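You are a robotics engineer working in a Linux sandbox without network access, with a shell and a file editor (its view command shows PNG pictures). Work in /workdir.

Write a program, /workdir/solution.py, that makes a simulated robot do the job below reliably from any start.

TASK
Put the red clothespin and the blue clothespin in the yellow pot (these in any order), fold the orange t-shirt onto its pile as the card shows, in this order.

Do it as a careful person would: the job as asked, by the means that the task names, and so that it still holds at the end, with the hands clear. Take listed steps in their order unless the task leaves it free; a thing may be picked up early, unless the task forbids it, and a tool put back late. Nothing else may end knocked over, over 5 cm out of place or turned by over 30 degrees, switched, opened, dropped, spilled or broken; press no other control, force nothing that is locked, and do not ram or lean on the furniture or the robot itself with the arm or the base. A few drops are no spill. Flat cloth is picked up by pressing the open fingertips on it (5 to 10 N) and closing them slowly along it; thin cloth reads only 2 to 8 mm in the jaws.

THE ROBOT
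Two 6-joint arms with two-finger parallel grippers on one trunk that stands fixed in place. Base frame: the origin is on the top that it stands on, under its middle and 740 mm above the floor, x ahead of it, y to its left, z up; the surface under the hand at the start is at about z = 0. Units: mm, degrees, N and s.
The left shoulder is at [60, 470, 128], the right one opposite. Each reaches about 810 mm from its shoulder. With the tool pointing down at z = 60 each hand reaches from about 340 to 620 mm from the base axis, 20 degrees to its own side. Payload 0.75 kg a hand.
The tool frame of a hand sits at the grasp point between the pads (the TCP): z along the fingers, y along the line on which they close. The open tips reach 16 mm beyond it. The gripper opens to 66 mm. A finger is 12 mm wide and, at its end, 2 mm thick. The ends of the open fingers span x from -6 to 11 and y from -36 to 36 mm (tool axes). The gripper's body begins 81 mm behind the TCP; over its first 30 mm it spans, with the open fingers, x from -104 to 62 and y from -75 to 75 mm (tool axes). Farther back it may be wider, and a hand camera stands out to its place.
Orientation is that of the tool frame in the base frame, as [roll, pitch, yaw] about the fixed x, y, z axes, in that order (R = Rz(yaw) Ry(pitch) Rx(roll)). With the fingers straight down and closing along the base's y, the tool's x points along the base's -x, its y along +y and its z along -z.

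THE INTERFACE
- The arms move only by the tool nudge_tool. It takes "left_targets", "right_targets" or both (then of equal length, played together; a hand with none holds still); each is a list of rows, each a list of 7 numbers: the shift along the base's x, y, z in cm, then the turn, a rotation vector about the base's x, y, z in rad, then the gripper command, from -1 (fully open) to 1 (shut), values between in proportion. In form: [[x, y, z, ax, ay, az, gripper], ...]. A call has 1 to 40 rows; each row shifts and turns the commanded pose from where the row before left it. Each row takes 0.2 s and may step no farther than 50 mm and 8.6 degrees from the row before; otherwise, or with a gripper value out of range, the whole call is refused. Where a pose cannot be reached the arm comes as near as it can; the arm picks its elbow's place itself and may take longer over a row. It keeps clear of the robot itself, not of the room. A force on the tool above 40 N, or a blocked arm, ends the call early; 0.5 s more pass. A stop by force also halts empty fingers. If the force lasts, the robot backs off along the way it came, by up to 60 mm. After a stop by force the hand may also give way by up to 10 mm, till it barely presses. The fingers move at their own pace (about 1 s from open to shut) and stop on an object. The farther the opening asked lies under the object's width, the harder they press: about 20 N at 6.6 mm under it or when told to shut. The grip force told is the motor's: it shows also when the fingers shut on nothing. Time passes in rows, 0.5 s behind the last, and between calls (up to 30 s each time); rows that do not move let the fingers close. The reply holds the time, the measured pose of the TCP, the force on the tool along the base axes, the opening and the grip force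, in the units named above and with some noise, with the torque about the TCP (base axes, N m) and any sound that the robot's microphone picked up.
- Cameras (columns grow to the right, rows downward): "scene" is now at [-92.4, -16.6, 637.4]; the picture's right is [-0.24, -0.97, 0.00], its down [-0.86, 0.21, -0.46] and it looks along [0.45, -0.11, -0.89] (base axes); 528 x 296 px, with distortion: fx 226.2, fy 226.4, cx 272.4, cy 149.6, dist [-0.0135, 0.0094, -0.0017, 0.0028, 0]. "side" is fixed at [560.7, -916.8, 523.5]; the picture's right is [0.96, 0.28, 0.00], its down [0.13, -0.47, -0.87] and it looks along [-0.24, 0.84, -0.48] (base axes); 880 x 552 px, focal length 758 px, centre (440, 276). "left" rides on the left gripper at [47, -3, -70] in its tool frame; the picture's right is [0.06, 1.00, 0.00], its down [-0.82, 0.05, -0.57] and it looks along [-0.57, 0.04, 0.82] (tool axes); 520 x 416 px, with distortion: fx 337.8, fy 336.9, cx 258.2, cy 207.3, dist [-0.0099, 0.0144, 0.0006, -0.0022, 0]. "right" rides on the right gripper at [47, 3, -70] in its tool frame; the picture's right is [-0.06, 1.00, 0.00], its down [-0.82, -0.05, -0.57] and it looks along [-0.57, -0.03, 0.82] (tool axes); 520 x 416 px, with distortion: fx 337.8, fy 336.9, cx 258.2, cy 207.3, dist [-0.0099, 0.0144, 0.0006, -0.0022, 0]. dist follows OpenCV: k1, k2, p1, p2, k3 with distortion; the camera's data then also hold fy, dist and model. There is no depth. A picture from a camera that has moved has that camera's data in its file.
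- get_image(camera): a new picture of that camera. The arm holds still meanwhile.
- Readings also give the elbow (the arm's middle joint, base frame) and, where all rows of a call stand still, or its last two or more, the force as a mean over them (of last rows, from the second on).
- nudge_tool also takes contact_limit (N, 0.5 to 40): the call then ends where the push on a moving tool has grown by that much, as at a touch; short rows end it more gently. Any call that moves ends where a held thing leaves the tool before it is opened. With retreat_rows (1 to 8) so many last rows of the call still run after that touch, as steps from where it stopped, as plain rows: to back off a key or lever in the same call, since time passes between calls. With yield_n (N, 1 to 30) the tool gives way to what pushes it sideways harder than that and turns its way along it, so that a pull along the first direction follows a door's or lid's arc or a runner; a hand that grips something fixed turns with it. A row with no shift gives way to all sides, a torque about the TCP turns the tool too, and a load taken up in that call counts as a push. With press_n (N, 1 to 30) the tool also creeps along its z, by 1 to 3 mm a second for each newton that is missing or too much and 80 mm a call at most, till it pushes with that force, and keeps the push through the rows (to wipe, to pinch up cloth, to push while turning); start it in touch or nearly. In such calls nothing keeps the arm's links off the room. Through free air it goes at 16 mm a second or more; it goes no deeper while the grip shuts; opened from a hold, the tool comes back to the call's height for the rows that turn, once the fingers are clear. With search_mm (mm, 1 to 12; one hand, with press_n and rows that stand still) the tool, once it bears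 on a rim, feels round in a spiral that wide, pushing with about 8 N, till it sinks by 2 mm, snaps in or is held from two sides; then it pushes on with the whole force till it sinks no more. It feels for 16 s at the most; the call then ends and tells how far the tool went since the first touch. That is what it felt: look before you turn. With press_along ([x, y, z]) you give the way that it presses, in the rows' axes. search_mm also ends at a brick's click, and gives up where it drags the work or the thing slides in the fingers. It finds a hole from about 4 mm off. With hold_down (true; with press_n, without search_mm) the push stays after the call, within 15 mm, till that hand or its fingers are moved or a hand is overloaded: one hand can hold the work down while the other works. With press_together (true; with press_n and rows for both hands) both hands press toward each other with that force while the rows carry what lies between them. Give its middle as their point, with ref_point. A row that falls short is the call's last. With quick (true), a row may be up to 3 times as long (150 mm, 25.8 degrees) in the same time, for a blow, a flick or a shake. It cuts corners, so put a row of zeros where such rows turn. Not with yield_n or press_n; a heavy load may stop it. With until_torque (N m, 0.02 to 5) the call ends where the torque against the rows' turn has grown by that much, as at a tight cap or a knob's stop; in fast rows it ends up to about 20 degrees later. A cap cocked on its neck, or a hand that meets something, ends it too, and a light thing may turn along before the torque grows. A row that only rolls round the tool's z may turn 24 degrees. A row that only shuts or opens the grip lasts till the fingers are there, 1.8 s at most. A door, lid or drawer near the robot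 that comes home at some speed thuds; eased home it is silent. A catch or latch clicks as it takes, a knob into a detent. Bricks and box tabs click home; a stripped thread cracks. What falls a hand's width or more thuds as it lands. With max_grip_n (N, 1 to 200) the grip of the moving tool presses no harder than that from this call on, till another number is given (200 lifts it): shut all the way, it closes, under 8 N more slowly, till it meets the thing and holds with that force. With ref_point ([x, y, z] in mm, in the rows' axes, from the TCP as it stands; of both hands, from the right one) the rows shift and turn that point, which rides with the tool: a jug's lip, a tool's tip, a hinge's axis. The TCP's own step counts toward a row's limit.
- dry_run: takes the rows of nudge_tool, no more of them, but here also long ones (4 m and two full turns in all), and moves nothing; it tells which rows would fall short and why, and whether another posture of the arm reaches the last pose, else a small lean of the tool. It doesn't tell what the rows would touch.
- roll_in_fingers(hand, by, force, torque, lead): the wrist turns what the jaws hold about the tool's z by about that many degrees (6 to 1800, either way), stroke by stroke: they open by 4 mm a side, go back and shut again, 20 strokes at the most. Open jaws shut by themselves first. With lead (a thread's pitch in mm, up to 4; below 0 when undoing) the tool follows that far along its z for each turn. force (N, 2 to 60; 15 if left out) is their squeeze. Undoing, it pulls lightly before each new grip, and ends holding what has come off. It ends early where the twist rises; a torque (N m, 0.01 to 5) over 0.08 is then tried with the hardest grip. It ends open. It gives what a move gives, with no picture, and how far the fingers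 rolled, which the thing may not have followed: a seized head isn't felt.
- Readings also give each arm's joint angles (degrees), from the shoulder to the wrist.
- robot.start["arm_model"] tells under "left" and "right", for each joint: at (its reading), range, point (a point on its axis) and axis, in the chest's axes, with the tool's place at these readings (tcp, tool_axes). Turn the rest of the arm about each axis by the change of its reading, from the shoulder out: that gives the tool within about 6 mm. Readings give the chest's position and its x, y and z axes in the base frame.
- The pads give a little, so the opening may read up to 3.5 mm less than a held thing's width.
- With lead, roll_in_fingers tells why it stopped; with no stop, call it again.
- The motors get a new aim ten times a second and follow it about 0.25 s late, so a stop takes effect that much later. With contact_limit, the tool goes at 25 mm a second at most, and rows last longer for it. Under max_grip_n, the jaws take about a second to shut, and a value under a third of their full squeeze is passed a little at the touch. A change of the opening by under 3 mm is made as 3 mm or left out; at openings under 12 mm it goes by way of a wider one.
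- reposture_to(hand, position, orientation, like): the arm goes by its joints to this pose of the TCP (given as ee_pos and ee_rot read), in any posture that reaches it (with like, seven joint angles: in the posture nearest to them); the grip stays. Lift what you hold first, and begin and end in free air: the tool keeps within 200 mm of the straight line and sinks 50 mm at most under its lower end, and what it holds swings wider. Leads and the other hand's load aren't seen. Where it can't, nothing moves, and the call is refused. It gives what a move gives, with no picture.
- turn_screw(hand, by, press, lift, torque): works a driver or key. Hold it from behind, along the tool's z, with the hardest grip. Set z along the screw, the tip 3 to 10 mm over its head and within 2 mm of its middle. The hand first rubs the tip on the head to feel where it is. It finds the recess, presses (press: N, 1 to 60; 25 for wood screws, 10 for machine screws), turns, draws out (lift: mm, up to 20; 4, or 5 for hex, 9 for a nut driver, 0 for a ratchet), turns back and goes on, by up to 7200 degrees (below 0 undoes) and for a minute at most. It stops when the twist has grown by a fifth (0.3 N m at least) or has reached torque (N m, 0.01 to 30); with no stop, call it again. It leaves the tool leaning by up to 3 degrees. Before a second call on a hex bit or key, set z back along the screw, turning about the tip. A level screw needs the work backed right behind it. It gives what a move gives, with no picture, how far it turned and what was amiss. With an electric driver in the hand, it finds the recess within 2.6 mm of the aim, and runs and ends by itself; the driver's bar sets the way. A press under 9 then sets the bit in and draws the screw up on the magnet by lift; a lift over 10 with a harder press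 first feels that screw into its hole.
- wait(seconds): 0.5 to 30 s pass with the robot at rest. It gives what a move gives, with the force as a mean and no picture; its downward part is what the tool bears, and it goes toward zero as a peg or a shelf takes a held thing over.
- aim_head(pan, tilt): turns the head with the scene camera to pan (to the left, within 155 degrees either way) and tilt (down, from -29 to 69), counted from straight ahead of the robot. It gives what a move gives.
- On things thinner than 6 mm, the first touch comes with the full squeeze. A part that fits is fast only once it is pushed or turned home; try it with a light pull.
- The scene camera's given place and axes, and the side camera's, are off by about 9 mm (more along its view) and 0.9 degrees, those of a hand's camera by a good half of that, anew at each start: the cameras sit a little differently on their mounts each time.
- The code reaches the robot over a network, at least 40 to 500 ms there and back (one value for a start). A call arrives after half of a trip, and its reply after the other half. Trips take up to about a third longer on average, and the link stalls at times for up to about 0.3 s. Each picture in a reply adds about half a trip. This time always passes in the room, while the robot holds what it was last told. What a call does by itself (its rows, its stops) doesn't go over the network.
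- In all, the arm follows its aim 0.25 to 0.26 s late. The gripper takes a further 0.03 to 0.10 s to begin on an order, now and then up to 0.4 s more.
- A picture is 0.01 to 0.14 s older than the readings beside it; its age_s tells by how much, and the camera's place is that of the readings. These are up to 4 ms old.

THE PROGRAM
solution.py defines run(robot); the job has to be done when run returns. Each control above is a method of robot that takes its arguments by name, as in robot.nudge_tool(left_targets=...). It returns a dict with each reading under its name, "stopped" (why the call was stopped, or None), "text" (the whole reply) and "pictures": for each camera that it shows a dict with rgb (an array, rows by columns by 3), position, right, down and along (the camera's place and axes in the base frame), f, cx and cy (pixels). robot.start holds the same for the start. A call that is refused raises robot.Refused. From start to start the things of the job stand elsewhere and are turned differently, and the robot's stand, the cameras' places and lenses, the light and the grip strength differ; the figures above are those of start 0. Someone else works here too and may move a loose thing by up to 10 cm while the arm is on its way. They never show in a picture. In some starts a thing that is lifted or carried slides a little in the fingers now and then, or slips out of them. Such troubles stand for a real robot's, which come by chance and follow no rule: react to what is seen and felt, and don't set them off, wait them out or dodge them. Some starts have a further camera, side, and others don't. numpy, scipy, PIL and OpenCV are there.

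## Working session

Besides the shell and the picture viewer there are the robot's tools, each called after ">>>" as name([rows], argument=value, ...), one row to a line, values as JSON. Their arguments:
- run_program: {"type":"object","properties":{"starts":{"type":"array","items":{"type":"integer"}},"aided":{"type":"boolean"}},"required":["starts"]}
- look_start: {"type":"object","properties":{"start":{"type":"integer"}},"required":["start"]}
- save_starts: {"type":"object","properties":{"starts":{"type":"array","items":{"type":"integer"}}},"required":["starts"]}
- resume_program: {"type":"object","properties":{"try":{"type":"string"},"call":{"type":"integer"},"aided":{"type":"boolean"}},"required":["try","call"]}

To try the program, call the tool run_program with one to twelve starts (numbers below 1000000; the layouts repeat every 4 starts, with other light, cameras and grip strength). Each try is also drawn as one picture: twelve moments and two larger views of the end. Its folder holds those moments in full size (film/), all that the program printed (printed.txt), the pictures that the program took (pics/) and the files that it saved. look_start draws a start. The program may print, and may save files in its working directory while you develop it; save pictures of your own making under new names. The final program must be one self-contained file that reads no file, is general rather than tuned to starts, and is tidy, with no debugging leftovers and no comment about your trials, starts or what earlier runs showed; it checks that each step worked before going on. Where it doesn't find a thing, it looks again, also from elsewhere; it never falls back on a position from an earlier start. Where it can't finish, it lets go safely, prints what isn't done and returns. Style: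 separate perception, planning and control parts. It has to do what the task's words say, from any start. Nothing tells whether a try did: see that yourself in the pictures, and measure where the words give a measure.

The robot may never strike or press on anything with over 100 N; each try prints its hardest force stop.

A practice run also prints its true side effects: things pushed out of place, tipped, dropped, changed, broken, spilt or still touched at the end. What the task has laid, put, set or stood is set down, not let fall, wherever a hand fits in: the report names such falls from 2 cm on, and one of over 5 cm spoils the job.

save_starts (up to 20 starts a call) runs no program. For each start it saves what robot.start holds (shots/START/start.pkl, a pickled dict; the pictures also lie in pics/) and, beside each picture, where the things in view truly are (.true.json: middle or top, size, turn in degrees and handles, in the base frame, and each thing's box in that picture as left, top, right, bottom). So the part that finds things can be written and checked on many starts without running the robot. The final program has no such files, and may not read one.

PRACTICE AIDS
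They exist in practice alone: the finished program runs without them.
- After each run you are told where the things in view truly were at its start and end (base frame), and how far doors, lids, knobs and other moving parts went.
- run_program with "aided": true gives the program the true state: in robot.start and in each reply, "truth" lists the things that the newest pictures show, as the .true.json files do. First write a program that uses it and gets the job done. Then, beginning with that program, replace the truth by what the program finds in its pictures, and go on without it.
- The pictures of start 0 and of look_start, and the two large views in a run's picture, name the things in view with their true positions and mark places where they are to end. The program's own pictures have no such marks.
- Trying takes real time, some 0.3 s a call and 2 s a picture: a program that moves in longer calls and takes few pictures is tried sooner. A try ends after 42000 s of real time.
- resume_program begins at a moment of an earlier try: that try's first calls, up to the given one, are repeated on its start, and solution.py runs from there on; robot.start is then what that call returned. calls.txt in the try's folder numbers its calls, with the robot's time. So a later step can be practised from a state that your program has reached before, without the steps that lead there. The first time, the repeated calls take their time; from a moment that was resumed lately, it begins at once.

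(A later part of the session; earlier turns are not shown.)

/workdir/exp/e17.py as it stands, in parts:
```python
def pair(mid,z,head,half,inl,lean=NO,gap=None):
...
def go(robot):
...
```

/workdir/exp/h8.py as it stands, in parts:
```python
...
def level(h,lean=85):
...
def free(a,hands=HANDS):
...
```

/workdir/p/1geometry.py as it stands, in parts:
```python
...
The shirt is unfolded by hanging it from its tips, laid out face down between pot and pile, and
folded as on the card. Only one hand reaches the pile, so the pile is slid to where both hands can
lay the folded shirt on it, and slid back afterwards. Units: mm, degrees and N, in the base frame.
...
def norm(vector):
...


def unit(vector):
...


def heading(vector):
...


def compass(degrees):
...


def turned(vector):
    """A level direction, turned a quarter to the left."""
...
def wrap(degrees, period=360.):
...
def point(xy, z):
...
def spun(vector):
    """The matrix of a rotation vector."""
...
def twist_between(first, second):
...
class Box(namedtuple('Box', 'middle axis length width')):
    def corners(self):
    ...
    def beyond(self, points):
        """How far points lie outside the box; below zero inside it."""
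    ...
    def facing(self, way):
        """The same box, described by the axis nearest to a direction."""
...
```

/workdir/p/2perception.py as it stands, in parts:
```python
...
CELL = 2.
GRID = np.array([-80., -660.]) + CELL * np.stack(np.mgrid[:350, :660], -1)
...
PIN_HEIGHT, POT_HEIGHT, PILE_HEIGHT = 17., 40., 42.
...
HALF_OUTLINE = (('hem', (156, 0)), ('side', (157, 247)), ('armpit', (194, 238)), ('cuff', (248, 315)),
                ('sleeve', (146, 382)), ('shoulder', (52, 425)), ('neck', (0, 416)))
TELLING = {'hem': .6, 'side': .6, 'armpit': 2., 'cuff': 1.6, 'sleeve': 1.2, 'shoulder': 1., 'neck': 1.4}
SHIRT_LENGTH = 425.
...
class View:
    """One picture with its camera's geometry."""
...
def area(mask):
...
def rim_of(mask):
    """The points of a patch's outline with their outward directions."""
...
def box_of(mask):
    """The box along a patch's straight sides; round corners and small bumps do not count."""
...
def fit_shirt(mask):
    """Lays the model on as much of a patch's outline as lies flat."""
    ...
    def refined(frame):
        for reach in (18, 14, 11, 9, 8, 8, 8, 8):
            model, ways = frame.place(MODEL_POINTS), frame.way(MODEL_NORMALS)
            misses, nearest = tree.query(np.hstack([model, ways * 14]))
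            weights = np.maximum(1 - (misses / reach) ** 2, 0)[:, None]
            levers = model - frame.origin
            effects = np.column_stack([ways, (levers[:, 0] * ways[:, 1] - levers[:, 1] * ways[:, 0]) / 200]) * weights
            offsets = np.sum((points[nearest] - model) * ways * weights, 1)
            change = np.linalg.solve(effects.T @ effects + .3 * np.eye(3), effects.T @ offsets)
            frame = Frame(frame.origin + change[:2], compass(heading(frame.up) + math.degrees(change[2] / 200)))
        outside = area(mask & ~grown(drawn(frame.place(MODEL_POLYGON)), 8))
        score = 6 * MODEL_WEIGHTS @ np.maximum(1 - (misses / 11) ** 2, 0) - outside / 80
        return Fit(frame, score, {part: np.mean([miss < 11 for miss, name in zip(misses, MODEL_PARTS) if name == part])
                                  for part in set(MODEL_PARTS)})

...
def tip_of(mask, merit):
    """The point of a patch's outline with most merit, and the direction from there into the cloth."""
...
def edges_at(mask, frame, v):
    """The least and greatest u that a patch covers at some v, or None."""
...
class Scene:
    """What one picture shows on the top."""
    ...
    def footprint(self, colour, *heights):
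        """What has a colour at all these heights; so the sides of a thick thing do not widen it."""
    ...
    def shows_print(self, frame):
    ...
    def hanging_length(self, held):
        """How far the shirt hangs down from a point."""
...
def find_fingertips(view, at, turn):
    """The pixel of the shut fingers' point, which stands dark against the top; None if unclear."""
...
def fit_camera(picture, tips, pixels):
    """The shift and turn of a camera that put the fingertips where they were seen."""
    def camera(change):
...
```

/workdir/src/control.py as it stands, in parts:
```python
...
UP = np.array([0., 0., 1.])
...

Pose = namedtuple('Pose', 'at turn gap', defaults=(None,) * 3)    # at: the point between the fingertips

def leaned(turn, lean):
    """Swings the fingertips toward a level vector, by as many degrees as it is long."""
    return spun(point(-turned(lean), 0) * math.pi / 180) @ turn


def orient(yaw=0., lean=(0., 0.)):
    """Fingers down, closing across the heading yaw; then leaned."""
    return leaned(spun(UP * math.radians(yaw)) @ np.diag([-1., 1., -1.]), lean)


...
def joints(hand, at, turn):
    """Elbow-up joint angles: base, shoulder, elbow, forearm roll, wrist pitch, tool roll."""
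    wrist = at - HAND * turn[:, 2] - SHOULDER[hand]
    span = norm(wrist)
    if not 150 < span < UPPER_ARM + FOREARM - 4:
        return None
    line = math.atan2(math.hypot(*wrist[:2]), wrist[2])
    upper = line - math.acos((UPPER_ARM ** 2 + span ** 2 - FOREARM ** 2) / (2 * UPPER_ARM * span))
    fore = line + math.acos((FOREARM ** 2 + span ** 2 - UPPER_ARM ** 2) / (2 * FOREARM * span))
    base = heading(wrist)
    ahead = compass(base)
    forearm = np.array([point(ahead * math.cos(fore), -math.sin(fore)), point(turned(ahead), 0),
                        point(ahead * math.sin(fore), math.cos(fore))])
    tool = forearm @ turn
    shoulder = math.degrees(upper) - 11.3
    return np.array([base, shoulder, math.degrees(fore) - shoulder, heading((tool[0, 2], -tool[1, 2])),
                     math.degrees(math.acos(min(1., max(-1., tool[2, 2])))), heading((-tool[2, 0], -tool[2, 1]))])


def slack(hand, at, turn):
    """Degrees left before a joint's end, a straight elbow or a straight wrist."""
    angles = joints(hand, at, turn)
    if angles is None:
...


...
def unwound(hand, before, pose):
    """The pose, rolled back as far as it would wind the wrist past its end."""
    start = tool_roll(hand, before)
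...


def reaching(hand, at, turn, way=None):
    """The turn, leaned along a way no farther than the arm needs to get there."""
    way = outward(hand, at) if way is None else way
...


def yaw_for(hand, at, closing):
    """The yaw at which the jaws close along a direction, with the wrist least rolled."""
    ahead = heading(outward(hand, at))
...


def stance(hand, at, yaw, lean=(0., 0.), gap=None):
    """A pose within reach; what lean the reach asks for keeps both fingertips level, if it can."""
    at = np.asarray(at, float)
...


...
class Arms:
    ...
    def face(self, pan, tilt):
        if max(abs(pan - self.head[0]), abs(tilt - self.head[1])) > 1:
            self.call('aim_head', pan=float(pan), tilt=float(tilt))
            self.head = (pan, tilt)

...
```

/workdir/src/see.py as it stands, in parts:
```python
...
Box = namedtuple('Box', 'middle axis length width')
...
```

View /workdir/tmp/b.png

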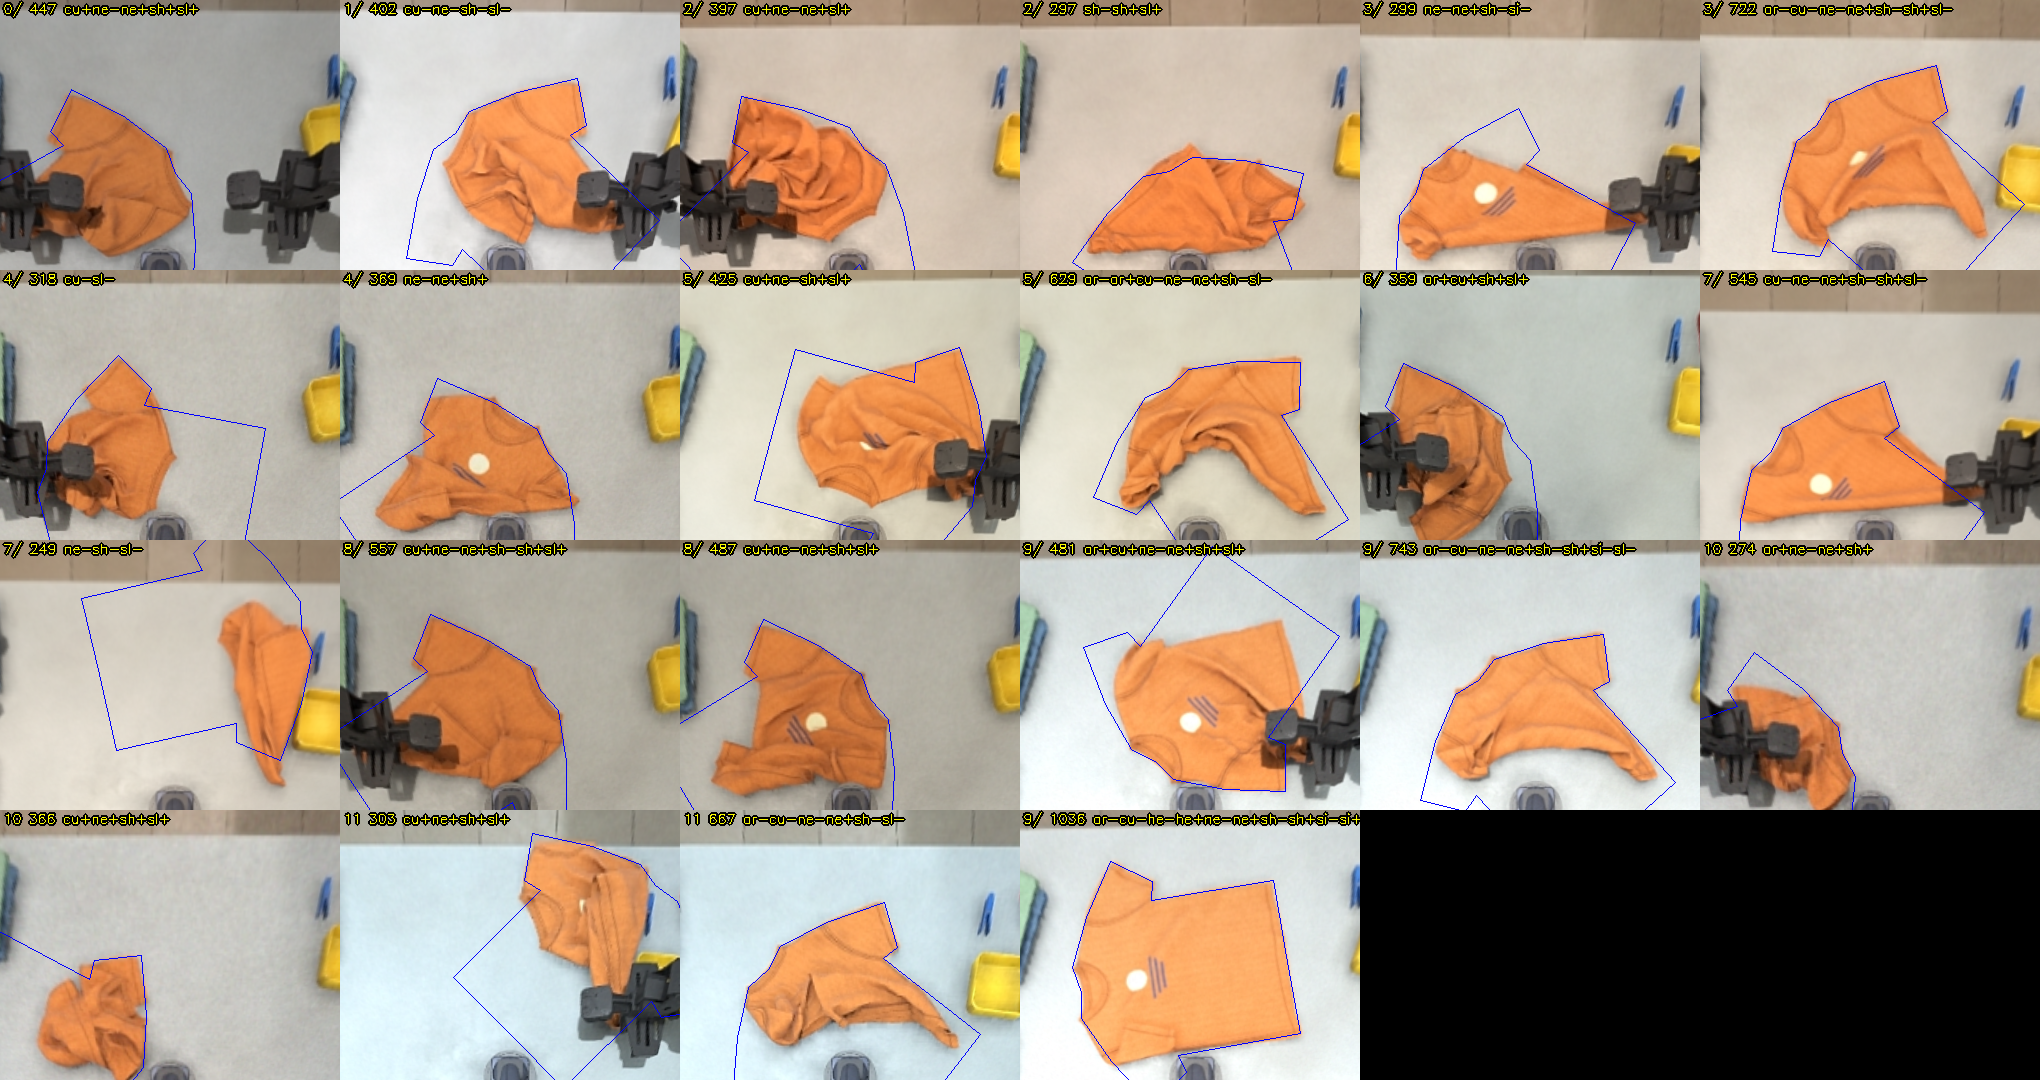

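View /workdir/tmp/c.png

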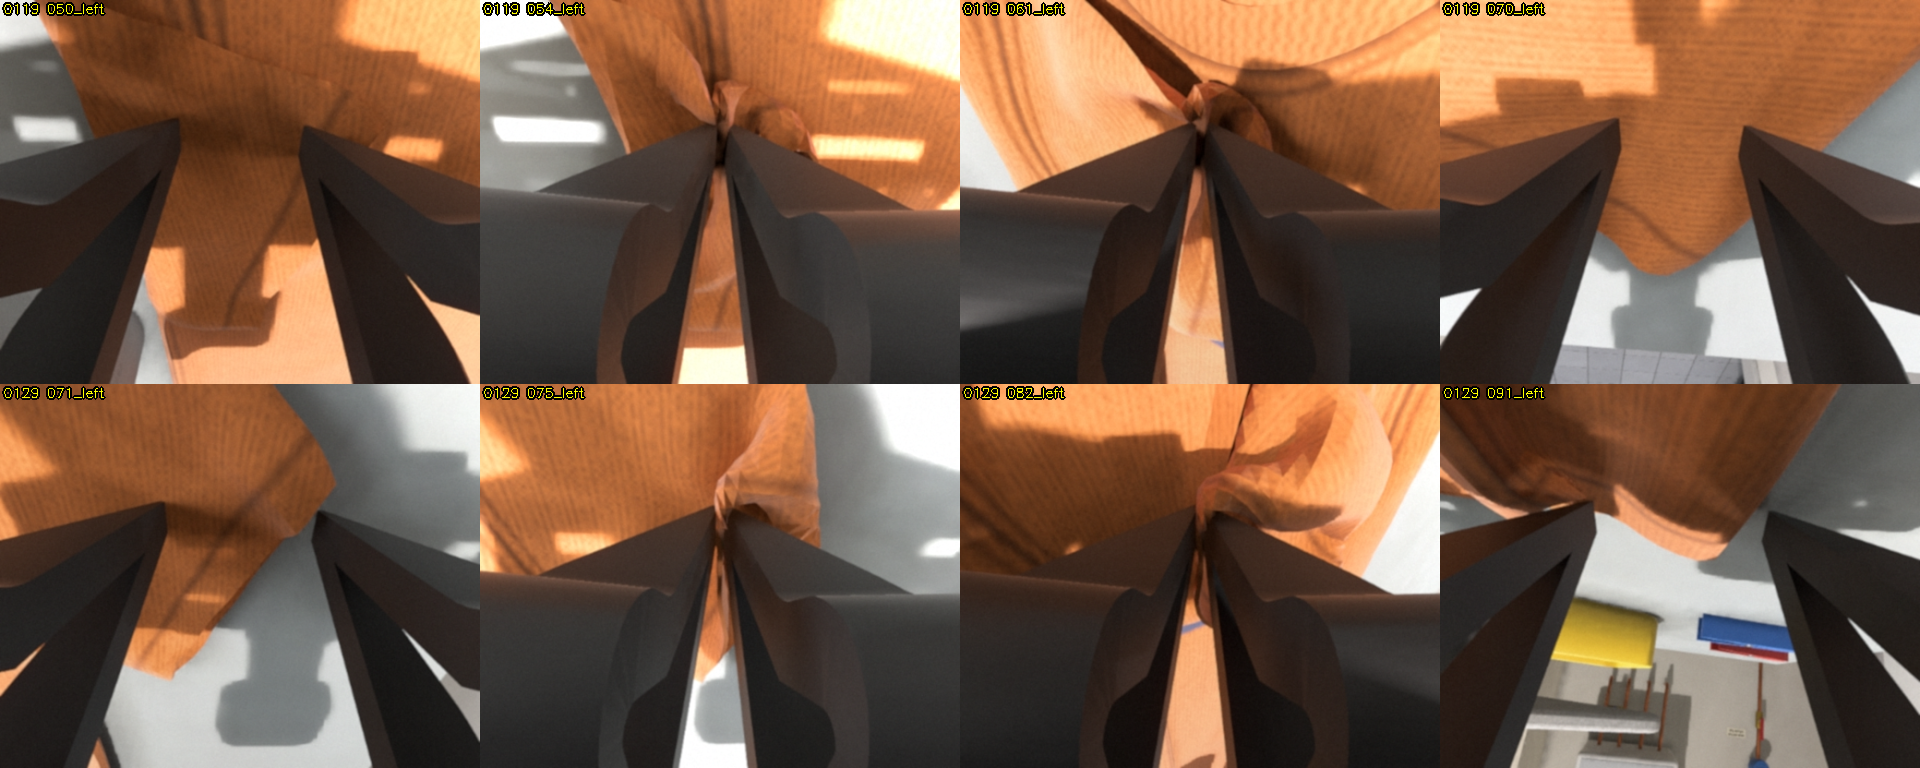

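```bash
cd /workdir && sed -i 's| - outside / 80| - outside / 40|' p/2perception.py && cat > p/3planning.py <<'E'
# ================================================================ planning: the arms' reach

HANDS = ('left', 'right')
SIDE = {'left': 1., 'right': -1.}
OTHER = {'left': 'right', 'right': 'left'}
SHOULDER = {hand: np.array([60., 470. * SIDE[hand], 128.]) for hand in HANDS}
UPPER_ARM, FOREARM, HAND = 306., 300., 216.
TIP = 16.           # the fingertips lie this far beyond the TCP
OPENING = 66.
ROLL_RANGE = 166.
UPRIGHT = np.zeros(2)

Pose = namedtuple('Pose', 'at turn gap', defaults=(None,) * 3)      # at: the point between the fingertips
Grasp = namedtuple('Grasp', 'at yaw gap lean height', defaults=(UPRIGHT, 18.))


def leaned(turn, lean):
    """Swings the fingertips toward a level vector, by as many degrees as it is long."""
    return spun(point(-turned(lean), 0) * math.pi / 180) @ turn


def orient(yaw, lean=UPRIGHT):
    """Fingers down, closing across the heading yaw; then leaned."""
    return leaned(spun(UP * math.radians(yaw)) @ np.diag([-1., 1., -1.]), lean)


def outward(hand, at):
    return unit(at[:2] - SHOULDER[hand][:2])


def joints(hand, at, turn):
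    """Elbow-up joint angles: base, shoulder, elbow, forearm roll, wrist pitch, tool roll."""
    wrist = at - HAND * turn[:, 2] - SHOULDER[hand]
    span = norm(wrist)
    if not 150 < span < UPPER_ARM + FOREARM - 4:
        return None
    line = math.atan2(math.hypot(*wrist[:2]), wrist[2])
    upper = line - math.acos((UPPER_ARM ** 2 + span ** 2 - FOREARM ** 2) / (2 * UPPER_ARM * span))
    fore = line + math.acos((FOREARM ** 2 + span ** 2 - UPPER_ARM ** 2) / (2 * FOREARM * span))
    base = heading(wrist)
    ahead = compass(base)
    forearm = np.array([point(ahead * math.cos(fore), -math.sin(fore)), point(turned(ahead), 0),
                        point(ahead * math.sin(fore), math.cos(fore))])
    tool = forearm @ turn
    shoulder = math.degrees(upper) - 11.3
    return np.array([base, shoulder, math.degrees(fore) - shoulder, heading((tool[0, 2], -tool[1, 2])),
                     math.degrees(math.acos(min(1., max(-1., tool[2, 2])))), heading((-tool[2, 0], -tool[2, 1]))])


def slack(hand, at, turn):
    """Degrees left before a joint's end, a straight elbow or a straight wrist."""
    angles = joints(hand, at, turn)
    if angles is None:
        return -90.
    _, shoulder, elbow, roll, pitch, _ = angles
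    return min(70 - shoulder, shoulder + 100, elbow - 34, 170 - elbow, 160 - abs(roll), pitch - 14, 125 - pitch)


def tool_roll(hand, pose):
    angles = joints(hand, pose.at, pose.turn)
    return 0. if angles is None else angles[5]


def unwound(hand, before, pose):
    """The pose, rolled back as far as it would wind the wrist past its end."""
    start = tool_roll(hand, before)
    roll = start + wrap(tool_roll(hand, pose) - start)
    excess = roll - np.clip(roll, -ROLL_RANGE, ROLL_RANGE)
    return pose._replace(turn=pose.turn @ spun(UP * math.radians(excess)))


def reaching(hand, at, turn, way=None):
    """The turn, leaned along a way no farther than the arm needs to get there."""
    way = outward(hand, at) if way is None else way
    best, most = turn, slack(hand, at, turn)
    for degrees in [*range(2, 110, 2), *range(-2, -40, -2)]:
        if most > 5:
            break
        tried = leaned(turn, way * degrees)
        left = slack(hand, at, tried)
        if left > most + .5:
            best, most = tried, left
    return best


def stance(hand, xy, z, yaw, lean=UPRIGHT, gap=None):
    """A pose within reach; what lean the reach asks for keeps both fingertips level, if it can."""
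    at = point(xy, z)
    share = compass(yaw) @ outward(hand, at)
    turn = reaching(hand, at, orient(yaw, lean), compass(yaw) * np.sign(share) if abs(share) > .7 else None)
    return Pose(at, turn if slack(hand, at, turn) > 5 else reaching(hand, at, orient(yaw, lean)), gap)


def parked(hand):
    """Out of the head camera's sight of the top's middle, pot and pile."""
    return Pose(np.array([200., 400. * SIDE[hand], 285.]), orient(-40 * SIDE[hand]), OPENING)


def yaw_for(hand, at, closing):
    """The yaw at which the jaws close along a direction, with the wrist least rolled."""
    ahead = heading(outward(hand, at))
    return ahead + wrap(heading(closing) + 90 - ahead, 180)


def grasp_along(hand, at, closing, gap, **more):
    return Grasp(at, yaw_for(hand, at, closing), gap, **more)


def can_pinch(hand, at, edge, reach=660.):
    return 175 < norm(at - SHOULDER[hand][:2]) < reach and at[0] < edge - 12 and norm(at) > 95


# ================================================================ planning: spreading the shirt

HEM_HAND, COLLAR_HAND = 'left', 'right'
DIAGONAL = 465.     # between the grasps on a hem corner and on the opposite sleeve
SURE_FIT = 480.

# How the shirt is held by two hands: their distance, how far it hangs down from them, the y of the
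# hem hand, and for each hand the x at which it lets go and how much higher it goes than the other.
Drape = namedtuple('Drape', 'span depth hem_y ends lifts')


def free_lane(scene):
    """The y range that pot and pile leave free."""
    pot, pile = scene.pot(), scene.pile()
    return (-300. if pot is None else pot.corners()[:, 1].max(),
            290. if pile is None else pile.corners()[:, 1].min() - 10)


def heap_grasp(mask, edge):
    """A hand and a place well inside the cloth, as near to the top's middle as may be."""
    depth = cv2.distanceTransform(mask.astype(np.uint8), cv2.DIST_L2, 5) * CELL
    merit = np.minimum(depth, 60) - .15 * np.linalg.norm(GRID - (280, -40), axis=-1)
    merit[~mask | (GRID[..., 0] > edge - 25) | (np.linalg.norm(GRID, axis=-1) < 100)] = -1e3
    at = GRID[np.unravel_index(merit.argmax(), merit.shape)]
    hand = COLLAR_HAND if can_pinch(COLLAR_HAND, at, edge, 620) else HEM_HAND
    return hand, Grasp(at, heading(outward(hand, at)), 50., height=34.)


def tip_grasp(hand, tip, inward):
    """One finger beyond the tip and one on the cloth, or one on either side where that keeps them level."""
    far = norm(tip - SHOULDER[hand][:2]) > 575
    if far and abs(inward @ outward(hand, tip)) > .7:
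        return grasp_along(hand, tip + inward * 22, turned(inward), 50.)
    return grasp_along(hand, tip + inward * 12, inward, 50.)


def hang_pose(hand, z=540.):
    xy = np.array([385., -35. * SIDE[hand]])
    return stance(hand, xy, z, heading(outward(hand, xy)))


def trail_way(hand, length):
    """Lays the hanging shirt down so that its lowest tip ends alone, where the other hand reaches it."""
    top, xy = min(length + 25, 540.), np.array([140., 150. * SIDE[hand]])
    yaw = heading(outward(hand, xy))
    return [hang_pose(hand, top), stance(hand, xy, max(top - 210, 80), yaw), stance(hand, xy, 60, yaw)]


def sleeve_seen(fit, side):
    return fit.score > SURE_FIT and min(fit.seen[part, side] for part in ('cuff', 'sleeve')) > .6


def sleeve_grasp(frame, side):
    """On the sleeve's upper edge, a little beyond the shoulder seam."""
    at = frame.place(182 * side, 350)
    far = norm(at - SHOULDER[COLLAR_HAND][:2]) > 575
    return grasp_along(COLLAR_HAND, at, frame.way(*((.55 * side, .84) if far else (.94 * side, .34))), 44.)


def hem_grasp(mask, fit, side):
    """On the hem corner that belongs to a side, whether it lies flat or is drawn out to a tip."""
    frame = fit.frame
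    if min(fit.seen[part, side] for part in ('hem', 'side')) > .85:
        return grasp_along(HEM_HAND, frame.place(143 * side, 16), frame.across, 44.)
    corner, out = frame.place(156 * side, 0), frame.way(.7 * side, -.7)
    tip, inward = tip_of(mask, lambda points: points @ out - 1e3 * (np.linalg.norm(points - corner, axis=1) > 110))
    return tip_grasp(HEM_HAND, tip, inward) if norm(tip - corner) < 110 else None


def side_grasps(mask, fit, edge):
    """A hem corner and the sleeve of the same side, if the hands that are to hold them reach them."""
    for side in sorted((1, -1), key=lambda side: -side * fit.frame.across[0]):
        hem = hem_grasp(mask, fit, side) if sleeve_seen(fit, side) else None
        if hem:
            grasps = {HEM_HAND: hem, COLLAR_HAND: sleeve_grasp(fit.frame, side)}
            line = grasps[COLLAR_HAND].at - hem.at
            if (280 < norm(line) < 400 and abs(wrap(heading(line) + 90)) < 75
                    and all(can_pinch(hand, grasp.at, edge) for hand, grasp in grasps.items())):
                return grasps
    return None


def known_grasp(mask, fit, edge):
    """A sleeve for the collar hand or a hem corner for the hem hand; the shirt then hangs by a diagonal."""
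    for side in (1, -1):
        grasp = sleeve_grasp(fit.frame, side)
        if sleeve_seen(fit, side) and can_pinch(COLLAR_HAND, grasp.at, edge):
            return COLLAR_HAND, grasp
    for side in (1, -1):
        if fit.score > SURE_FIT and min(fit.seen[part, side] for part in ('hem', 'side')) > .85:
            grasp = hem_grasp(mask, fit, side)
            if can_pinch(HEM_HAND, grasp.at, edge):
                return HEM_HAND, grasp
    return None


def diagonal_drape(length, lane):
    span = min(DIAGONAL, length)
    hem_y = min(max(span / 2, lane[0] + 35 + span), lane[1] - 20)
    return Drape(span, 320., hem_y, dict.fromkeys(HANDS, 135.), dict.fromkeys(HANDS, 0.))


def side_drape(lane):
    hem_y = min(max(200., lane[0] + 12 + SHIRT_LENGTH), lane[1] - 15) - 14
    return Drape(352., 405., hem_y, {HEM_HAND: 94., COLLAR_HAND: 68.}, {HEM_HAND: 0., COLLAR_HAND: 50.})


def drape_ways(held, yaws, drape, edge):
    """Hangs the shirt beyond the top's edge, then draws it back over the edge, which smooths it."""
    line = held[COLLAR_HAND] - held[HEM_HAND]
    start = (held[COLLAR_HAND] + held[HEM_HAND]) / 2
    start_span = min(norm(line), drape.span)
    middle_y = drape.hem_y - drape.span / 2
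    low = .53 * drape.depth
    raising, laying = {}, {}
    for hand in HANDS:
        half, lift, yaw = SIDE[hand] / 2, drape.lifts[hand], yaws[hand]
        square = yaw + wrap(-90 - heading(line))
        y, end = middle_y + half * drape.span, drape.ends[hand]
        between = (start + (edge - 110, middle_y)) / 2 + compass(heading(-line) + (square - yaw) * .7) * half * start_span
        raising[hand] = [stance(hand, held[hand], 60, yaw),
                         stance(hand, between, .55 * drape.depth, yaw + (square - yaw) * .7),
                         stance(hand, (edge - 60, middle_y + half * (drape.span - 10)), drape.depth + lift / 2, square),
                         stance(hand, (edge + 45, y), drape.depth + lift / 2, square)]
        laying[hand] = [stance(hand, (edge + 50, y), low + lift, square),
                        stance(hand, (edge - 60 - .6 * lift, y), .46 * low + .9 * lift, square),
                        stance(hand, (edge - 200 - .8 * lift, y), 44 + .4 * lift, square),
                        stance(hand, (end, y - half * 8), 16, square)]
    return raising, laying


def lies_flat(mask, fit):
    """Spread out with the hem on the hem hand's side; only the near sleeve may lie on the body."""
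    parts = [('hem', 1), ('hem', -1), ('side', 1), ('shoulder', 1), ('shoulder', -1)]
    if abs(wrap(heading(fit.frame.up) + 90)) > 16 or not sleeve_seen(fit, 1) or min(map(fit.seen.get, parts)) < .65:
        return False
    rows = [edges_at(mask, fit.frame, v) for v in (25, 120, 220, 320)]
    return all(row and -190 < row[0] < -132 for row in rows)


# ================================================================ planning: folding

HEM_HALF, CHEST_HALF = 83., 92.     # half widths of the folded shirt; the hem, which ends beneath, is the narrower
FOLDED = Box(np.zeros(2), AHEAD, 226., 184.)

Fold = namedtuple('Fold', 'grasps ends lean end_height')


def near_fold(mask, frame):
    """The near side goes in; its sleeve, which lies on the body, is drawn along."""
    hem, top = edges_at(mask, frame, 25)[0] + 14, edges_at(mask, frame, 320)[0]
    grasps = {HEM_HAND: grasp_along(HEM_HAND, frame.place(hem, 18), frame.across, 44.),
              COLLAR_HAND: grasp_along(COLLAR_HAND, frame.place(top + 48, 320), frame.across, 36.)}
    ends = {HEM_HAND: frame.place(-2 * (HEM_HALF + 2) - hem, 18),
            COLLAR_HAND: frame.place(-2 * (CHEST_HALF + 10) - (top - 48), 320)}
    return Fold(grasps, ends, 30., 16.)


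def far_fold(frame):
    grasps = {HEM_HAND: grasp_along(HEM_HAND, frame.place(142, 18), frame.across, 44.),
              COLLAR_HAND: grasp_along(COLLAR_HAND, frame.place(184, 349), frame.across, 44.)}
    ends = {HEM_HAND: frame.place(2 * (HEM_HALF + 2) - 142, 18),
            COLLAR_HAND: frame.place(2 * (CHEST_HALF + 6) - 184, 345)}
    return Fold(grasps, ends, 30., 18.)


def hem_fold(mask, frame):
    """Each hand takes one folded edge by the hem, with all its layers."""
    near, far = edges_at(mask, frame, 25)
    grasps, ends = {}, {}
    for hand, edge, out in ((HEM_HAND, near, -1), (COLLAR_HAND, far, 1)):
        grasps[hand] = grasp_along(hand, frame.place(edge - 12 * out, 22), frame.across, 50.,
                                   lean=-8 * out * frame.across, height=22.)
        ends[hand] = frame.place(out * ((far - near) / 2 - 9), 305)
    return Fold(grasps, ends, 0., 34.)


def fold_ways(fold, held):
    """Half an ellipse from each grasp to its end, the hand leaning back from what it lays down."""
    ways = {}
    for hand, grasp in fold.grasps.items():
        travel = fold.ends[hand] - held[hand]
        ways[hand] = [stance(hand, held[hand] + travel * (1 - math.cos(math.pi * part)) / 2,
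                             10 + (fold.end_height - 10) * part + .39 * norm(travel) * math.sin(math.pi * part),
                             grasp.yaw, grasp.lean - unit(travel) * fold.lean * part)
                      for part in np.arange(1, 7) / 6]
    return ways


def misfit(mask, box, wanted):
    """By how much a patch's box differs from a size, and how far the patch sticks out of its box."""
    return (max(abs(box.length - wanted.length), abs(box.width - wanted.width)),
            float(box.beyond(rim_of(mask)[0]).max()))


# ================================================================ planning: onto the pile

PILE_DOCK = np.array([295., 162.])
CARRY_HALF = 62.    # half the distance between the hands on the folded end
CARRY_LEAN = 20.


def carry_pair(middle, z, yaw, lean=UPRIGHT):
    """Both hands side by side, leaned apart so that their bodies clear each other."""
    return {hand: stance(hand, middle + SIDE[hand] * CARRY_HALF * compass(yaw), z, yaw,
                         lean - SIDE[hand] * CARRY_LEAN * compass(yaw)) for hand in HANDS}


def packet_grasps(packet):
    """The folded end, with one finger of each hand scooping under it. The packet's axis points to the collar."""
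    middle, across = packet.middle - packet.axis * (packet.length / 2 - 9), turned(packet.axis)
    return {hand: Grasp(middle + SIDE[hand] * CARRY_HALF * across, heading(across), 54.,
                        20 * packet.axis - SIDE[hand] * (CARRY_LEAN - 2) * across, 34.) for hand in HANDS}


def packet_ways(packet, pile):
    """Lifts the folded end, turns the chest to the robot and draws the shirt over the pile's near edge."""
    start, yaw = packet.middle - packet.axis * (packet.length / 2 - 9), heading(turned(packet.axis))
    top, last_yaw = packet.length + 27, heading(turned(pile.axis))
    lifted, before = start + 60 * packet.axis, pile.middle - 176 * pile.axis
    raising = [carry_pair(start + 25 * packet.axis, 90, yaw), carry_pair(lifted, 190, yaw), carry_pair(lifted, top, yaw)]
    raising += [carry_pair(lifted + (before - lifted) * part, top, yaw + (last_yaw - yaw) * part)
                for part in (.25, .5, .75, 1)]
    laying = [carry_pair(pile.middle + along * pile.axis, PILE_HEIGHT + z, last_yaw, -lean * pile.axis)
              for along, z, lean in ((-151, top - 40, 0), (-91, 140, 10), (4, 80, 25), (packet.length / 2 - 19, 22, 40))]
    return [{hand: [pair[hand] for pair in pairs] for hand in HANDS} for pairs in (raising, laying)]


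def push_plan(pile, goal):
    """Where open fingers meet the pile's long side, and the side's inward direction, to slide it to a goal."""
    travel = goal - pile.middle
    inward = turned(pile.axis) * math.copysign(1, turned(pile.axis) @ travel)
    return pile.middle - travel * (pile.width / 2 + 4) / (travel @ inward), inward


E
cat > p/4control.py <<'E'
# ================================================================ control

ROW_TIME = .2
EMPTY = .6          # shut fingers that read less than this hold nothing


class Trouble(Exception):
    """A step that did not work."""


class Arms:
    """Both arms and the head; keeps track of the commanded poses."""

    def __init__(self, robot):
        self.robot = robot
        self.reading = robot.start
        self.aim = {hand: Pose(self.at(hand), self.turn(hand), OPENING) for hand in HANDS}

    def turn(self, hand):
        return Rotation.from_euler('xyz', self.reading[hand + '_ee_rot'], degrees=True).as_matrix()

    def at(self, hand):
        return np.array(self.reading[hand + '_ee_pos'], float) + TIP * self.turn(hand)[:, 2]

    def gap(self, hand):
        return self.reading[hand + '_finger_gap']

    def holds(self, hand):
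        return self.aim[hand].gap == 0 and self.gap(hand) > EMPTY

    def call(self, name, **arguments):
        try:
            reply = getattr(self.robot, name)(**arguments)
        except self.robot.Refused as refusal:
            raise Trouble(f'{name} was refused: {refusal}')
        if 'left_ee_pos' in reply:
            self.reading = reply
        return reply

    def picture(self, camera):
        return self.call('get_image', camera=camera)['pictures'][camera]

    @staticmethod
    def leg(starts, goals, speed, spin):
        """The poses, one row apart, by which the hands reach their goals together."""
        def between(start, goal, part):
            return Pose(start.at + (goal.at - start.at) * part,
                        spun(twist_between(start.turn, goal.turn) * part) @ start.turn, goal.gap)

        def rows(olds, news):
            most = 1e-3
            for hand in goals:
                old, new = olds[hand], news[hand]
                step = new.at - old.at - TIP * (new.turn - old.turn)[:, 2]
                most = max(most, norm(step) / speed, math.degrees(norm(twist_between(old.turn, new.turn))) / spin)
            return most / ROW_TIME

        fine = 3 * math.ceil(rows(starts, goals))
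        path = [starts]
        for part in np.arange(1, fine + 1) / fine:
            poses = {hand: between(starts[hand], goals[hand], part) for hand in goals}
            path.append({hand: unwound(hand, path[-1][hand], pose._replace(turn=reaching(hand, pose.at, pose.turn)))
                         for hand, pose in poses.items()})
        spent = np.cumsum([0] + [rows(old, new) for old, new in zip(path, path[1:])])
        count = math.ceil(spent[-1])
        places = np.interp(np.arange(1, count + 1) / count, spent / spent[-1], range(fine + 1))
        return [{hand: between(path[index][hand], path[index + 1][hand], place - index) for hand in goals}
                for place, index in zip(places, np.minimum(places.astype(int), fine - 1))]

    def move(self, ways, speed=240., spin=42., **options):
        """Moves through lists of poses, in which a None keeps that value; raises if it is cut short."""
        if speed > 240 or spin > 42:
            options['quick'] = True
        poses = [{hand: self.aim[hand] for hand in ways}]
        for index in range(max(map(len, ways.values()))):
            goals = {hand: Pose(*(old if new is None else new for old, new in
                                  zip(poses[-1][hand], way[index] if index < len(way) else Pose())))
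                     for hand, way in ways.items()}
            poses += self.leg(poses[-1], goals, speed, spin)
        for first in range(1, len(poses), 40):
            self.play(poses[first:first + 40], options)

    def play(self, poses, options):
        targets = {}
        for hand in poses[0]:
            track = [self.aim[hand]] + [pose[hand] for pose in poses]
            targets[hand + '_targets'] = [
                [*((new.at - old.at - TIP * (new.turn - old.turn)[:, 2]) / 10).tolist(),
                 *twist_between(old.turn, new.turn).tolist(), float(np.clip(1 - 2 * new.gap / OPENING, -1, 1))]
                for old, new in zip(track, track[1:])]
        reply = self.call('nudge_tool', **targets, **options)
        fault = reply['stopped'] or ('a pose was out of reach' if 'out of reach' in reply['text'] else None)
        for hand, pose in poses[-1].items():
            self.aim[hand] = Pose(self.at(hand), self.turn(hand), pose.gap) if fault or 'press_n' in options else pose
        if fault:
            raise Trouble(fault)

    def settle(self, goals, within=3.):
        """Takes out what the soft joints leave between the fingertips and their goals."""
        misses = {hand: goal - self.at(hand) for hand, goal in goals.items()}
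        ways = {hand: [Pose(self.aim[hand].at + np.clip(miss, -25, 25))]
                for hand, miss in misses.items() if np.abs(miss).max() > within}
        if ways:
            self.move(ways)

    def park(self, hands=HANDS):
        """Opens the fingers, rises clear of the top's things and goes out of sight."""
        ways = {}
        for hand in hands:
            at = self.aim[hand].at
            pulled_in = 60 if norm(at - SHOULDER[hand]) > 560 else 0
            ways[hand] = [Pose(point(at[:2] - pulled_in * outward(hand, at), max(at[2], 140))), parked(hand)]
        self.move(ways, speed=300, spin=70)

    def pinch(self, grasps):
        """Presses the open fingertips on cloth and shuts them; tries again where they come up empty."""
        press = {'press_n': 7., 'press_along': [0, 0, -1]}
        for attempt in range(3):
            self.move({hand: [stance(hand, grasp.at, z, grasp.yaw, grasp.lean, grasp.gap)
                              for z in (grasp.height + (40 if attempt else 110), grasp.height + 30, grasp.height)]
                       for hand, grasp in grasps.items()}, spin=60)
            self.settle({hand: point(grasp.at, grasp.height) for hand, grasp in grasps.items()})
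            self.move({hand: [Pose()] * 5 for hand in grasps}, **press)
            self.move({hand: [Pose(gap=0)] for hand in grasps}, **press)
            grasps = {hand: grasp._replace(gap=min(grasp.gap + 10, OPENING))
                      for hand, grasp in grasps.items() if not self.holds(hand)}
            if not grasps:
                return
            press['press_n'] += 1.5
        raise Trouble('the fingers found no cloth')

    def carry(self, ways, **options):
        self.move(ways, **options)
        if not all(map(self.holds, ways)):
            raise Trouble('what was held slipped out')

    def let_go(self, hands, gap=30., aside=np.zeros(3)):
        """Opens a little, draws the fingers out from the cloth and parks."""
        self.move({hand: [Pose(gap=gap), Pose(self.aim[hand].at + aside),
                          Pose(self.aim[hand].at + aside + 25 * UP - 70 * self.aim[hand].turn[:, 2])] for hand in hands})
        self.park(hands)

    def set_down(self):
        """Lays what the hands still hold on the middle of the top."""
        holding = [hand for hand in HANDS if self.holds(hand)]
        idle = [hand for hand in HANDS if hand not in holding]
        if idle:
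            self.move({hand: [Pose(gap=OPENING)] for hand in idle})
            self.park(idle)
        if holding:
            ways = {}
            for hand in holding:
                xy = np.array([220., 110. * SIDE[hand]])
                yaw = heading(outward(hand, xy))
                ways[hand] = [Pose(self.aim[hand].at + 60 * UP), stance(hand, xy, 130, yaw), stance(hand, xy, 40, yaw)]
            self.move(ways, speed=180)
            self.let_go(holding)

    def push(self, hand, touch, inward, travel):
        """Slides a thing along the top with the open fingers' ends, leaned so that they meet it low down."""
        yaw, lean, z = yaw_for(hand, touch, turned(inward)), 32 * inward, 9.
        start = touch - 30 * inward
        self.move({hand: [stance(hand, start, height, yaw, lean, OPENING) for height in (140, z + 15)]}, spin=60)
        self.settle({hand: point(start, z)})
        z += self.aim[hand].at[2] - self.at(hand)[2]
        self.move({hand: [stance(hand, touch + travel * part, z, yaw, lean) for part in (0, .5, 1)]}, speed=100)
        self.move({hand: [stance(hand, touch + travel - back * inward, height, yaw, lean)
                          for back, height in ((25, z + 8), (40, 150))]})
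        self.park([hand])


E
cat > p/5task.py <<'E'
# ================================================================ the job

class Job:
    """Looks, has the steps planned and done, and checks each of them."""

    def __init__(self, robot):
        self.arms = Arms(robot)
        self.camera = ()
        self.edge = None
        self.pile_home = None
        self.left_to_do = ['the blue clothespin is not in the pot', 'the red clothespin is not in the pot',
                           'the t-shirt is not folded on its pile']

    # ---------------------------------------------------------------- looking

    def look(self):
        return Scene(View(self.arms.picture('scene'), *self.camera), self.edge)

    def find(self, what, finder):
        """A scene and what the finder sees in it; if need be the head is turned for another look."""
        for pan, tilt in ((None, None), (0, 60), (-25, 55), (25, 55)):
            if pan is not None:
                self.arms.call('aim_head', pan=pan, tilt=tilt)
            scene = self.look()
            found = finder(scene)
            if pan:
                self.arms.call('aim_head', pan=0, tilt=60)
            if found is not None:
                return scene, found
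        raise Trouble(f'{what} is not in sight')

    def shirt(self, *heights):
        return self.find('the t-shirt', lambda scene: scene.shirt(*heights))

    def calibrate(self):
        """Shows the head camera the fingertips at some places, to learn how it sits on its mount."""
        arms = self.arms
        arms.call('aim_head', pan=0, tilt=60)
        arms.move({hand: [Pose(point(arms.at(hand)[:2] - 60 * outward(hand, arms.at(hand)), max(arms.at(hand)[2], 200))),
                          parked(hand)] for hand in HANDS}, spin=60)
        picture = arms.picture('scene')
        view = View(picture)
        heap = Scene(view).shirt(70)
        tips, pixels = [], []
        for x, y in ((170, 320), (130, 190), (255, 215), (385, 185)):
            spots = {hand: np.array([x, y * SIDE[hand]]) for hand in HANDS}
            spots = {hand: spot for hand, spot in spots.items()
                     if heap is None or np.linalg.norm(GRID[heap] - spot, axis=1).min() > 40}
            if not spots:
                continue
            aways = {hand: unit(spot - view.eye[:2]) for hand, spot in spots.items()}
            arms.move({hand: [stance(hand, spot, z, heading(aways[hand]), -22 * aways[hand], 0.) for z in (140, 72)]
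                       for hand, spot in spots.items()}, speed=300, spin=70)
            shown = View(arms.picture('scene'))
            for hand in spots:
                pixel = find_fingertips(shown, arms.at(hand), arms.turn(hand))
                if pixel is not None:
                    tips.append(arms.at(hand))
                    pixels.append(pixel)
            arms.move({hand: [Pose(arms.aim[hand].at + 70 * UP)] for hand in spots}, speed=300)
        arms.park()
        if len(tips) < 3:
            raise Trouble('the fingertips were not seen')
        self.camera = fit_camera(picture, np.array(tips), np.array(pixels))
        self.edge = self.look().edge

    # ---------------------------------------------------------------- the clothespins

    def pick_pin(self, hand, colour, pin):
        """Returns the yaw and the height at which the pin was gripped."""
        arms = self.arms
        for _ in range(3):
            yaw = yaw_for(hand, pin.middle, turned(pin.axis))
            arms.move({hand: [stance(hand, pin.middle - 22 * compass(yaw), z, yaw, gap=46.) for z in (116, 46)]}, spin=60)
            seen = Scene(View(arms.picture(hand)), self.edge).pin(colour, 13)
            if seen is None:
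                raise Trouble(f'the {colour} clothespin is no longer there')
            pin, before = seen, pin
            if norm(pin.middle - before.middle) < 30:
                break
        yaw = yaw_for(hand, pin.middle, turned(pin.axis))
        arms.move({hand: [stance(hand, pin.middle - (arms.at(hand) - arms.aim[hand].at)[:2], 32, yaw)]})
        arms.settle({hand: point(pin.middle, 30)}, 2)
        arms.move({hand: [Pose(arms.aim[hand].at - 25 * UP)]}, speed=100)
        arms.settle({hand: point(pin.middle, 5)})
        arms.move({hand: [Pose(gap=0)]}, max_grip_n=14)
        if not 7 < arms.gap(hand) < 26:
            arms.move({hand: [Pose(gap=46.)]})
            raise Trouble(f'the {colour} clothespin was missed')
        return yaw, arms.at(hand)[2]

    def put_pin(self, colour, aside):
        arms = self.arms
        scene, pot = self.find('the pot', Scene.pot)
        inside = pot.beyond(GRID) < 4
        if scene.pin(colour, within=~inside) is None and self.pin_in_pot(colour, pot):
            return
        _, pin = self.find(f'the {colour} clothespin', lambda scene: scene.pin(colour, within=~inside))
        hand = min(HANDS, key=lambda hand: max(norm(at - SHOULDER[hand][:2]) for at in (pin.middle, pot.middle)))
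        yaw, height = self.pick_pin(hand, colour, pin)
        arms.carry({hand: [Pose(arms.aim[hand].at + 58 * UP)]}, speed=160)
        for _ in range(3):
            along = pot.facing(compass(yaw)).axis
            spot = pot.middle + aside * turned(along)
            arms.carry({hand: [stance(hand, spot, 66, heading(along))]}, speed=160)
            pot, before = self.look().pot() or pot, pot
            if norm(pot.middle - before.middle) < 15:
                break
        arms.settle({hand: point(spot, 62)}, 2)
        arms.carry({hand: [Pose(arms.aim[hand].at + (height + 12 - arms.at(hand)[2]) * UP)]}, speed=100)
        arms.settle({hand: point(spot, height + 6)}, 2)
        arms.move({hand: [Pose(gap=arms.gap(hand) + 9), Pose(arms.aim[hand].at + 80 * UP)]}, max_grip_n=200)
        arms.park([hand])
        if not self.pin_in_pot(colour, self.find('the pot', Scene.pot)[1]):
            raise Trouble(f'the {colour} clothespin is not seen in the pot')

    def pin_in_pot(self, colour, pot):
        """Looks into the pot from above with a hand's camera."""
        hand = min(HANDS, key=lambda hand: norm(pot.middle - SHOULDER[hand][:2]))
        way = unit(pot.middle)
        self.arms.move({hand: [stance(hand, pot.middle - 10 * way, 150, heading(way), -20 * way)]}, spin=60)
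        scene = Scene(View(self.arms.picture(hand)), self.edge)
        self.arms.park([hand])
        return area(scene.footprint(colour, 14) & ((scene.pot() or pot).beyond(GRID) < 4)) > 400

    # ---------------------------------------------------------------- spreading the shirt

    def hang(self, hand, grasp):
        """Lifts the shirt by one place and trails it down again. Returns how far it hung down."""
        arms = self.arms
        arms.pinch({hand: grasp})
        if arms.holds(OTHER[hand]):
            arms.let_go([OTHER[hand]])
        arms.carry({hand: [stance(hand, grasp.at, 150, grasp.yaw), hang_pose(hand)]}, spin=50)
        length = self.look().hanging_length(arms.at(hand))
        arms.carry({hand: trail_way(hand, length)}, speed=220, spin=50)
        return length

    def drape(self, grasps, drape):
        """Lays the shirt out from both hands, which hold it at these grasps."""
        arms = self.arms
        raising, laying = drape_ways({hand: arms.at(hand)[:2] for hand in HANDS},
                                     {hand: grasp.yaw for hand, grasp in grasps.items()}, drape, self.edge)
        arms.carry(raising, speed=220)
        arms.carry(laying, speed=190)
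        arms.let_go(HANDS)

    def unfold(self, hand, grasp, known, lane):
        """Takes the lowest tip, hand after hand, until the shirt is held by a diagonal, and lays it out."""
        arms = self.arms
        for round_ in range(5):
            length = self.hang(hand, grasp)
            held = arms.at(hand)[:2]
            tip, inward = tip_of(self.shirt(4)[1], lambda points: (points - held) @ unit(hang_pose(hand).at[:2] - held))
            grasps = {hand: Grasp(held, heading(outward(hand, held)), 0.), OTHER[hand]: tip_grasp(OTHER[hand], tip, inward)}
            if not can_pinch(OTHER[hand], tip, self.edge, 700) or norm(tip - held) < 150:
                raise Trouble('the lowest tip lies out of reach')
            if (known or round_ > 0) and length > 410 - 15 * round_:
                arms.pinch({OTHER[hand]: grasps[OTHER[hand]]})
                return self.drape(grasps, diagonal_drape(length + 20, lane))
            hand, grasp = OTHER[hand], grasps[OTHER[hand]]
        raise Trouble('the t-shirt does not come loose')

    def spread(self):
        """Brings the shirt flat and face down, with the near sleeve on the body."""
        laid_by_side = False
        for _ in range(9):
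            scene, mask = self.shirt(4)
            fit, lane = fit_shirt(mask), free_lane(scene)
            if laid_by_side and lies_flat(mask, fit) and not scene.shows_print(fit.frame):
                return mask, fit.frame
            grasps, known = side_grasps(mask, fit, self.edge), known_grasp(mask, fit, self.edge)
            laid_by_side = grasps is not None
            if grasps:
                self.arms.pinch(grasps)
                self.drape(grasps, side_drape(lane))
            else:
                self.unfold(*(known or heap_grasp(mask, self.edge)), known is not None, lane)
        raise Trouble('the t-shirt does not come to lie flat')

    # ---------------------------------------------------------------- folding

    def fold(self, fold):
        arms = self.arms
        arms.pinch(fold.grasps)
        arms.carry(fold_ways(fold, {hand: arms.at(hand)[:2] for hand in HANDS}), speed=140)
        arms.settle({hand: point(end, fold.end_height) for hand, end in fold.ends.items()}, 4)
        way = unit(fold.ends[HEM_HAND] - fold.grasps[HEM_HAND].at)
        arms.let_go(HANDS, 16., point(18 * way, 14))

    def check_edges(self, mask, frame, sides, what):
        for v, half in ((40, HEM_HALF), (200, (HEM_HALF + CHEST_HALF) / 2), (330, CHEST_HALF)):
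            row = edges_at(mask, frame, v)
            if row is None or any(abs(row[side > 0] - side * half) > 25 for side in sides):
                raise Trouble(f'{what} did not fold in')

    def fold_up(self):
        """Spreads and folds the shirt; returns its box, whose axis points to the collar."""
        mask, frame = self.spread()
        self.fold(near_fold(mask, frame))
        self.check_edges(self.shirt(2, 10)[1], frame, [-1], 'the near side')
        self.fold(far_fold(frame))
        mask = self.shirt(2, 10)[1]
        self.check_edges(mask, frame, [-1, 1], 'the far side')
        self.fold(hem_fold(mask, frame))
        mask = self.shirt(4, 16)[1]
        packet = box_of(mask).facing(frame.up)
        if max(misfit(mask, packet, FOLDED)) > 40:
            raise Trouble('the hem did not fold up squarely')
        return packet

    # ---------------------------------------------------------------- the pile

    def pile(self):
        """The pile's box, whether or not the shirt lies on it."""
        return self.find('the pile', Scene.pile)[1]

    def slide_pile(self, goal, within):
        for _ in range(5):
            pile = self.pile()
            travel = goal - pile.middle
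            sideways = travel @ turned(pile.axis)
            if abs(sideways) < within:
                return pile
            travel = turned(pile.axis) * sideways + pile.axis * np.clip(travel @ pile.axis, *(np.array([-.3, .3]) * abs(sideways)))
            touch, inward = push_plan(pile, pile.middle + travel)
            hand = 'right' if sideways > 0 and touch[1] < 150 else 'left'
            if hand == 'right':
                travel *= min(1, (185 - touch[1]) / travel[1])
            self.arms.push(hand, touch, inward, travel)
        raise Trouble('the pile does not slide')

    def lay_on_pile(self, packet):
        arms = self.arms
        self.pile_home = self.pile()
        clear = packet.corners()[:, 1].max() + 55 + self.pile_home.width / 2
        pile = self.slide_pile(np.array([PILE_DOCK[0], max(PILE_DOCK[1], clear)]), 22)
        packet = box_of(self.shirt(4, 16)[1]).facing(packet.axis)
        arms.pinch(packet_grasps(packet))
        raising, laying = packet_ways(packet, pile)
        arms.carry(raising, speed=170)
        arms.carry(laying, speed=130)
        arms.let_go(HANDS, 30., point(30 * pile.axis, 8))
        mask = self.shirt(PILE_HEIGHT + 4, PILE_HEIGHT + 16)[1]
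        return mask, pile

    def put_pile_back(self):
        if self.pile_home is not None:
            self.slide_pile(self.pile_home.middle, 18)
            self.pile_home = None

    def do_shirt(self):
        self.lay_on_pile(self.fold_up())

    # ---------------------------------------------------------------- all of it

    def insist(self, step, tries):
        """Tells whether a step worked within so many tries; after each that fails, the hands let go."""
        for _ in range(tries):
            try:
                step()
                return True
            except Trouble as trouble:
                print('trouble:', trouble)
                self.recover()
        return False

    def recover(self):
        for _ in range(3):
            try:
                self.arms.set_down()
                return self.put_pile_back()
            except Trouble as trouble:
                print('trouble:', trouble)

    def do(self):
        """Returns what is left undone."""
        self.insist(self.calibrate, 2)
        undone = [f'the {colour} clothespin is not in the pot' for colour, aside in (('blue', 16), ('red', -16))
                  if not self.insist(lambda: self.put_pin(colour, aside), 4)]
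        if not self.insist(self.do_shirt, 6):
            undone.append('the t-shirt is not folded on its pile')
        if not self.insist(self.put_pile_back, 2):
            undone.append('the pile is not back in its place')
        return undone


def run(robot):
    undone = Job(robot).do()
    print('Not done: ' + '; '.join(undone) if undone else 'Done.')
E
```

```text
(no output)
```

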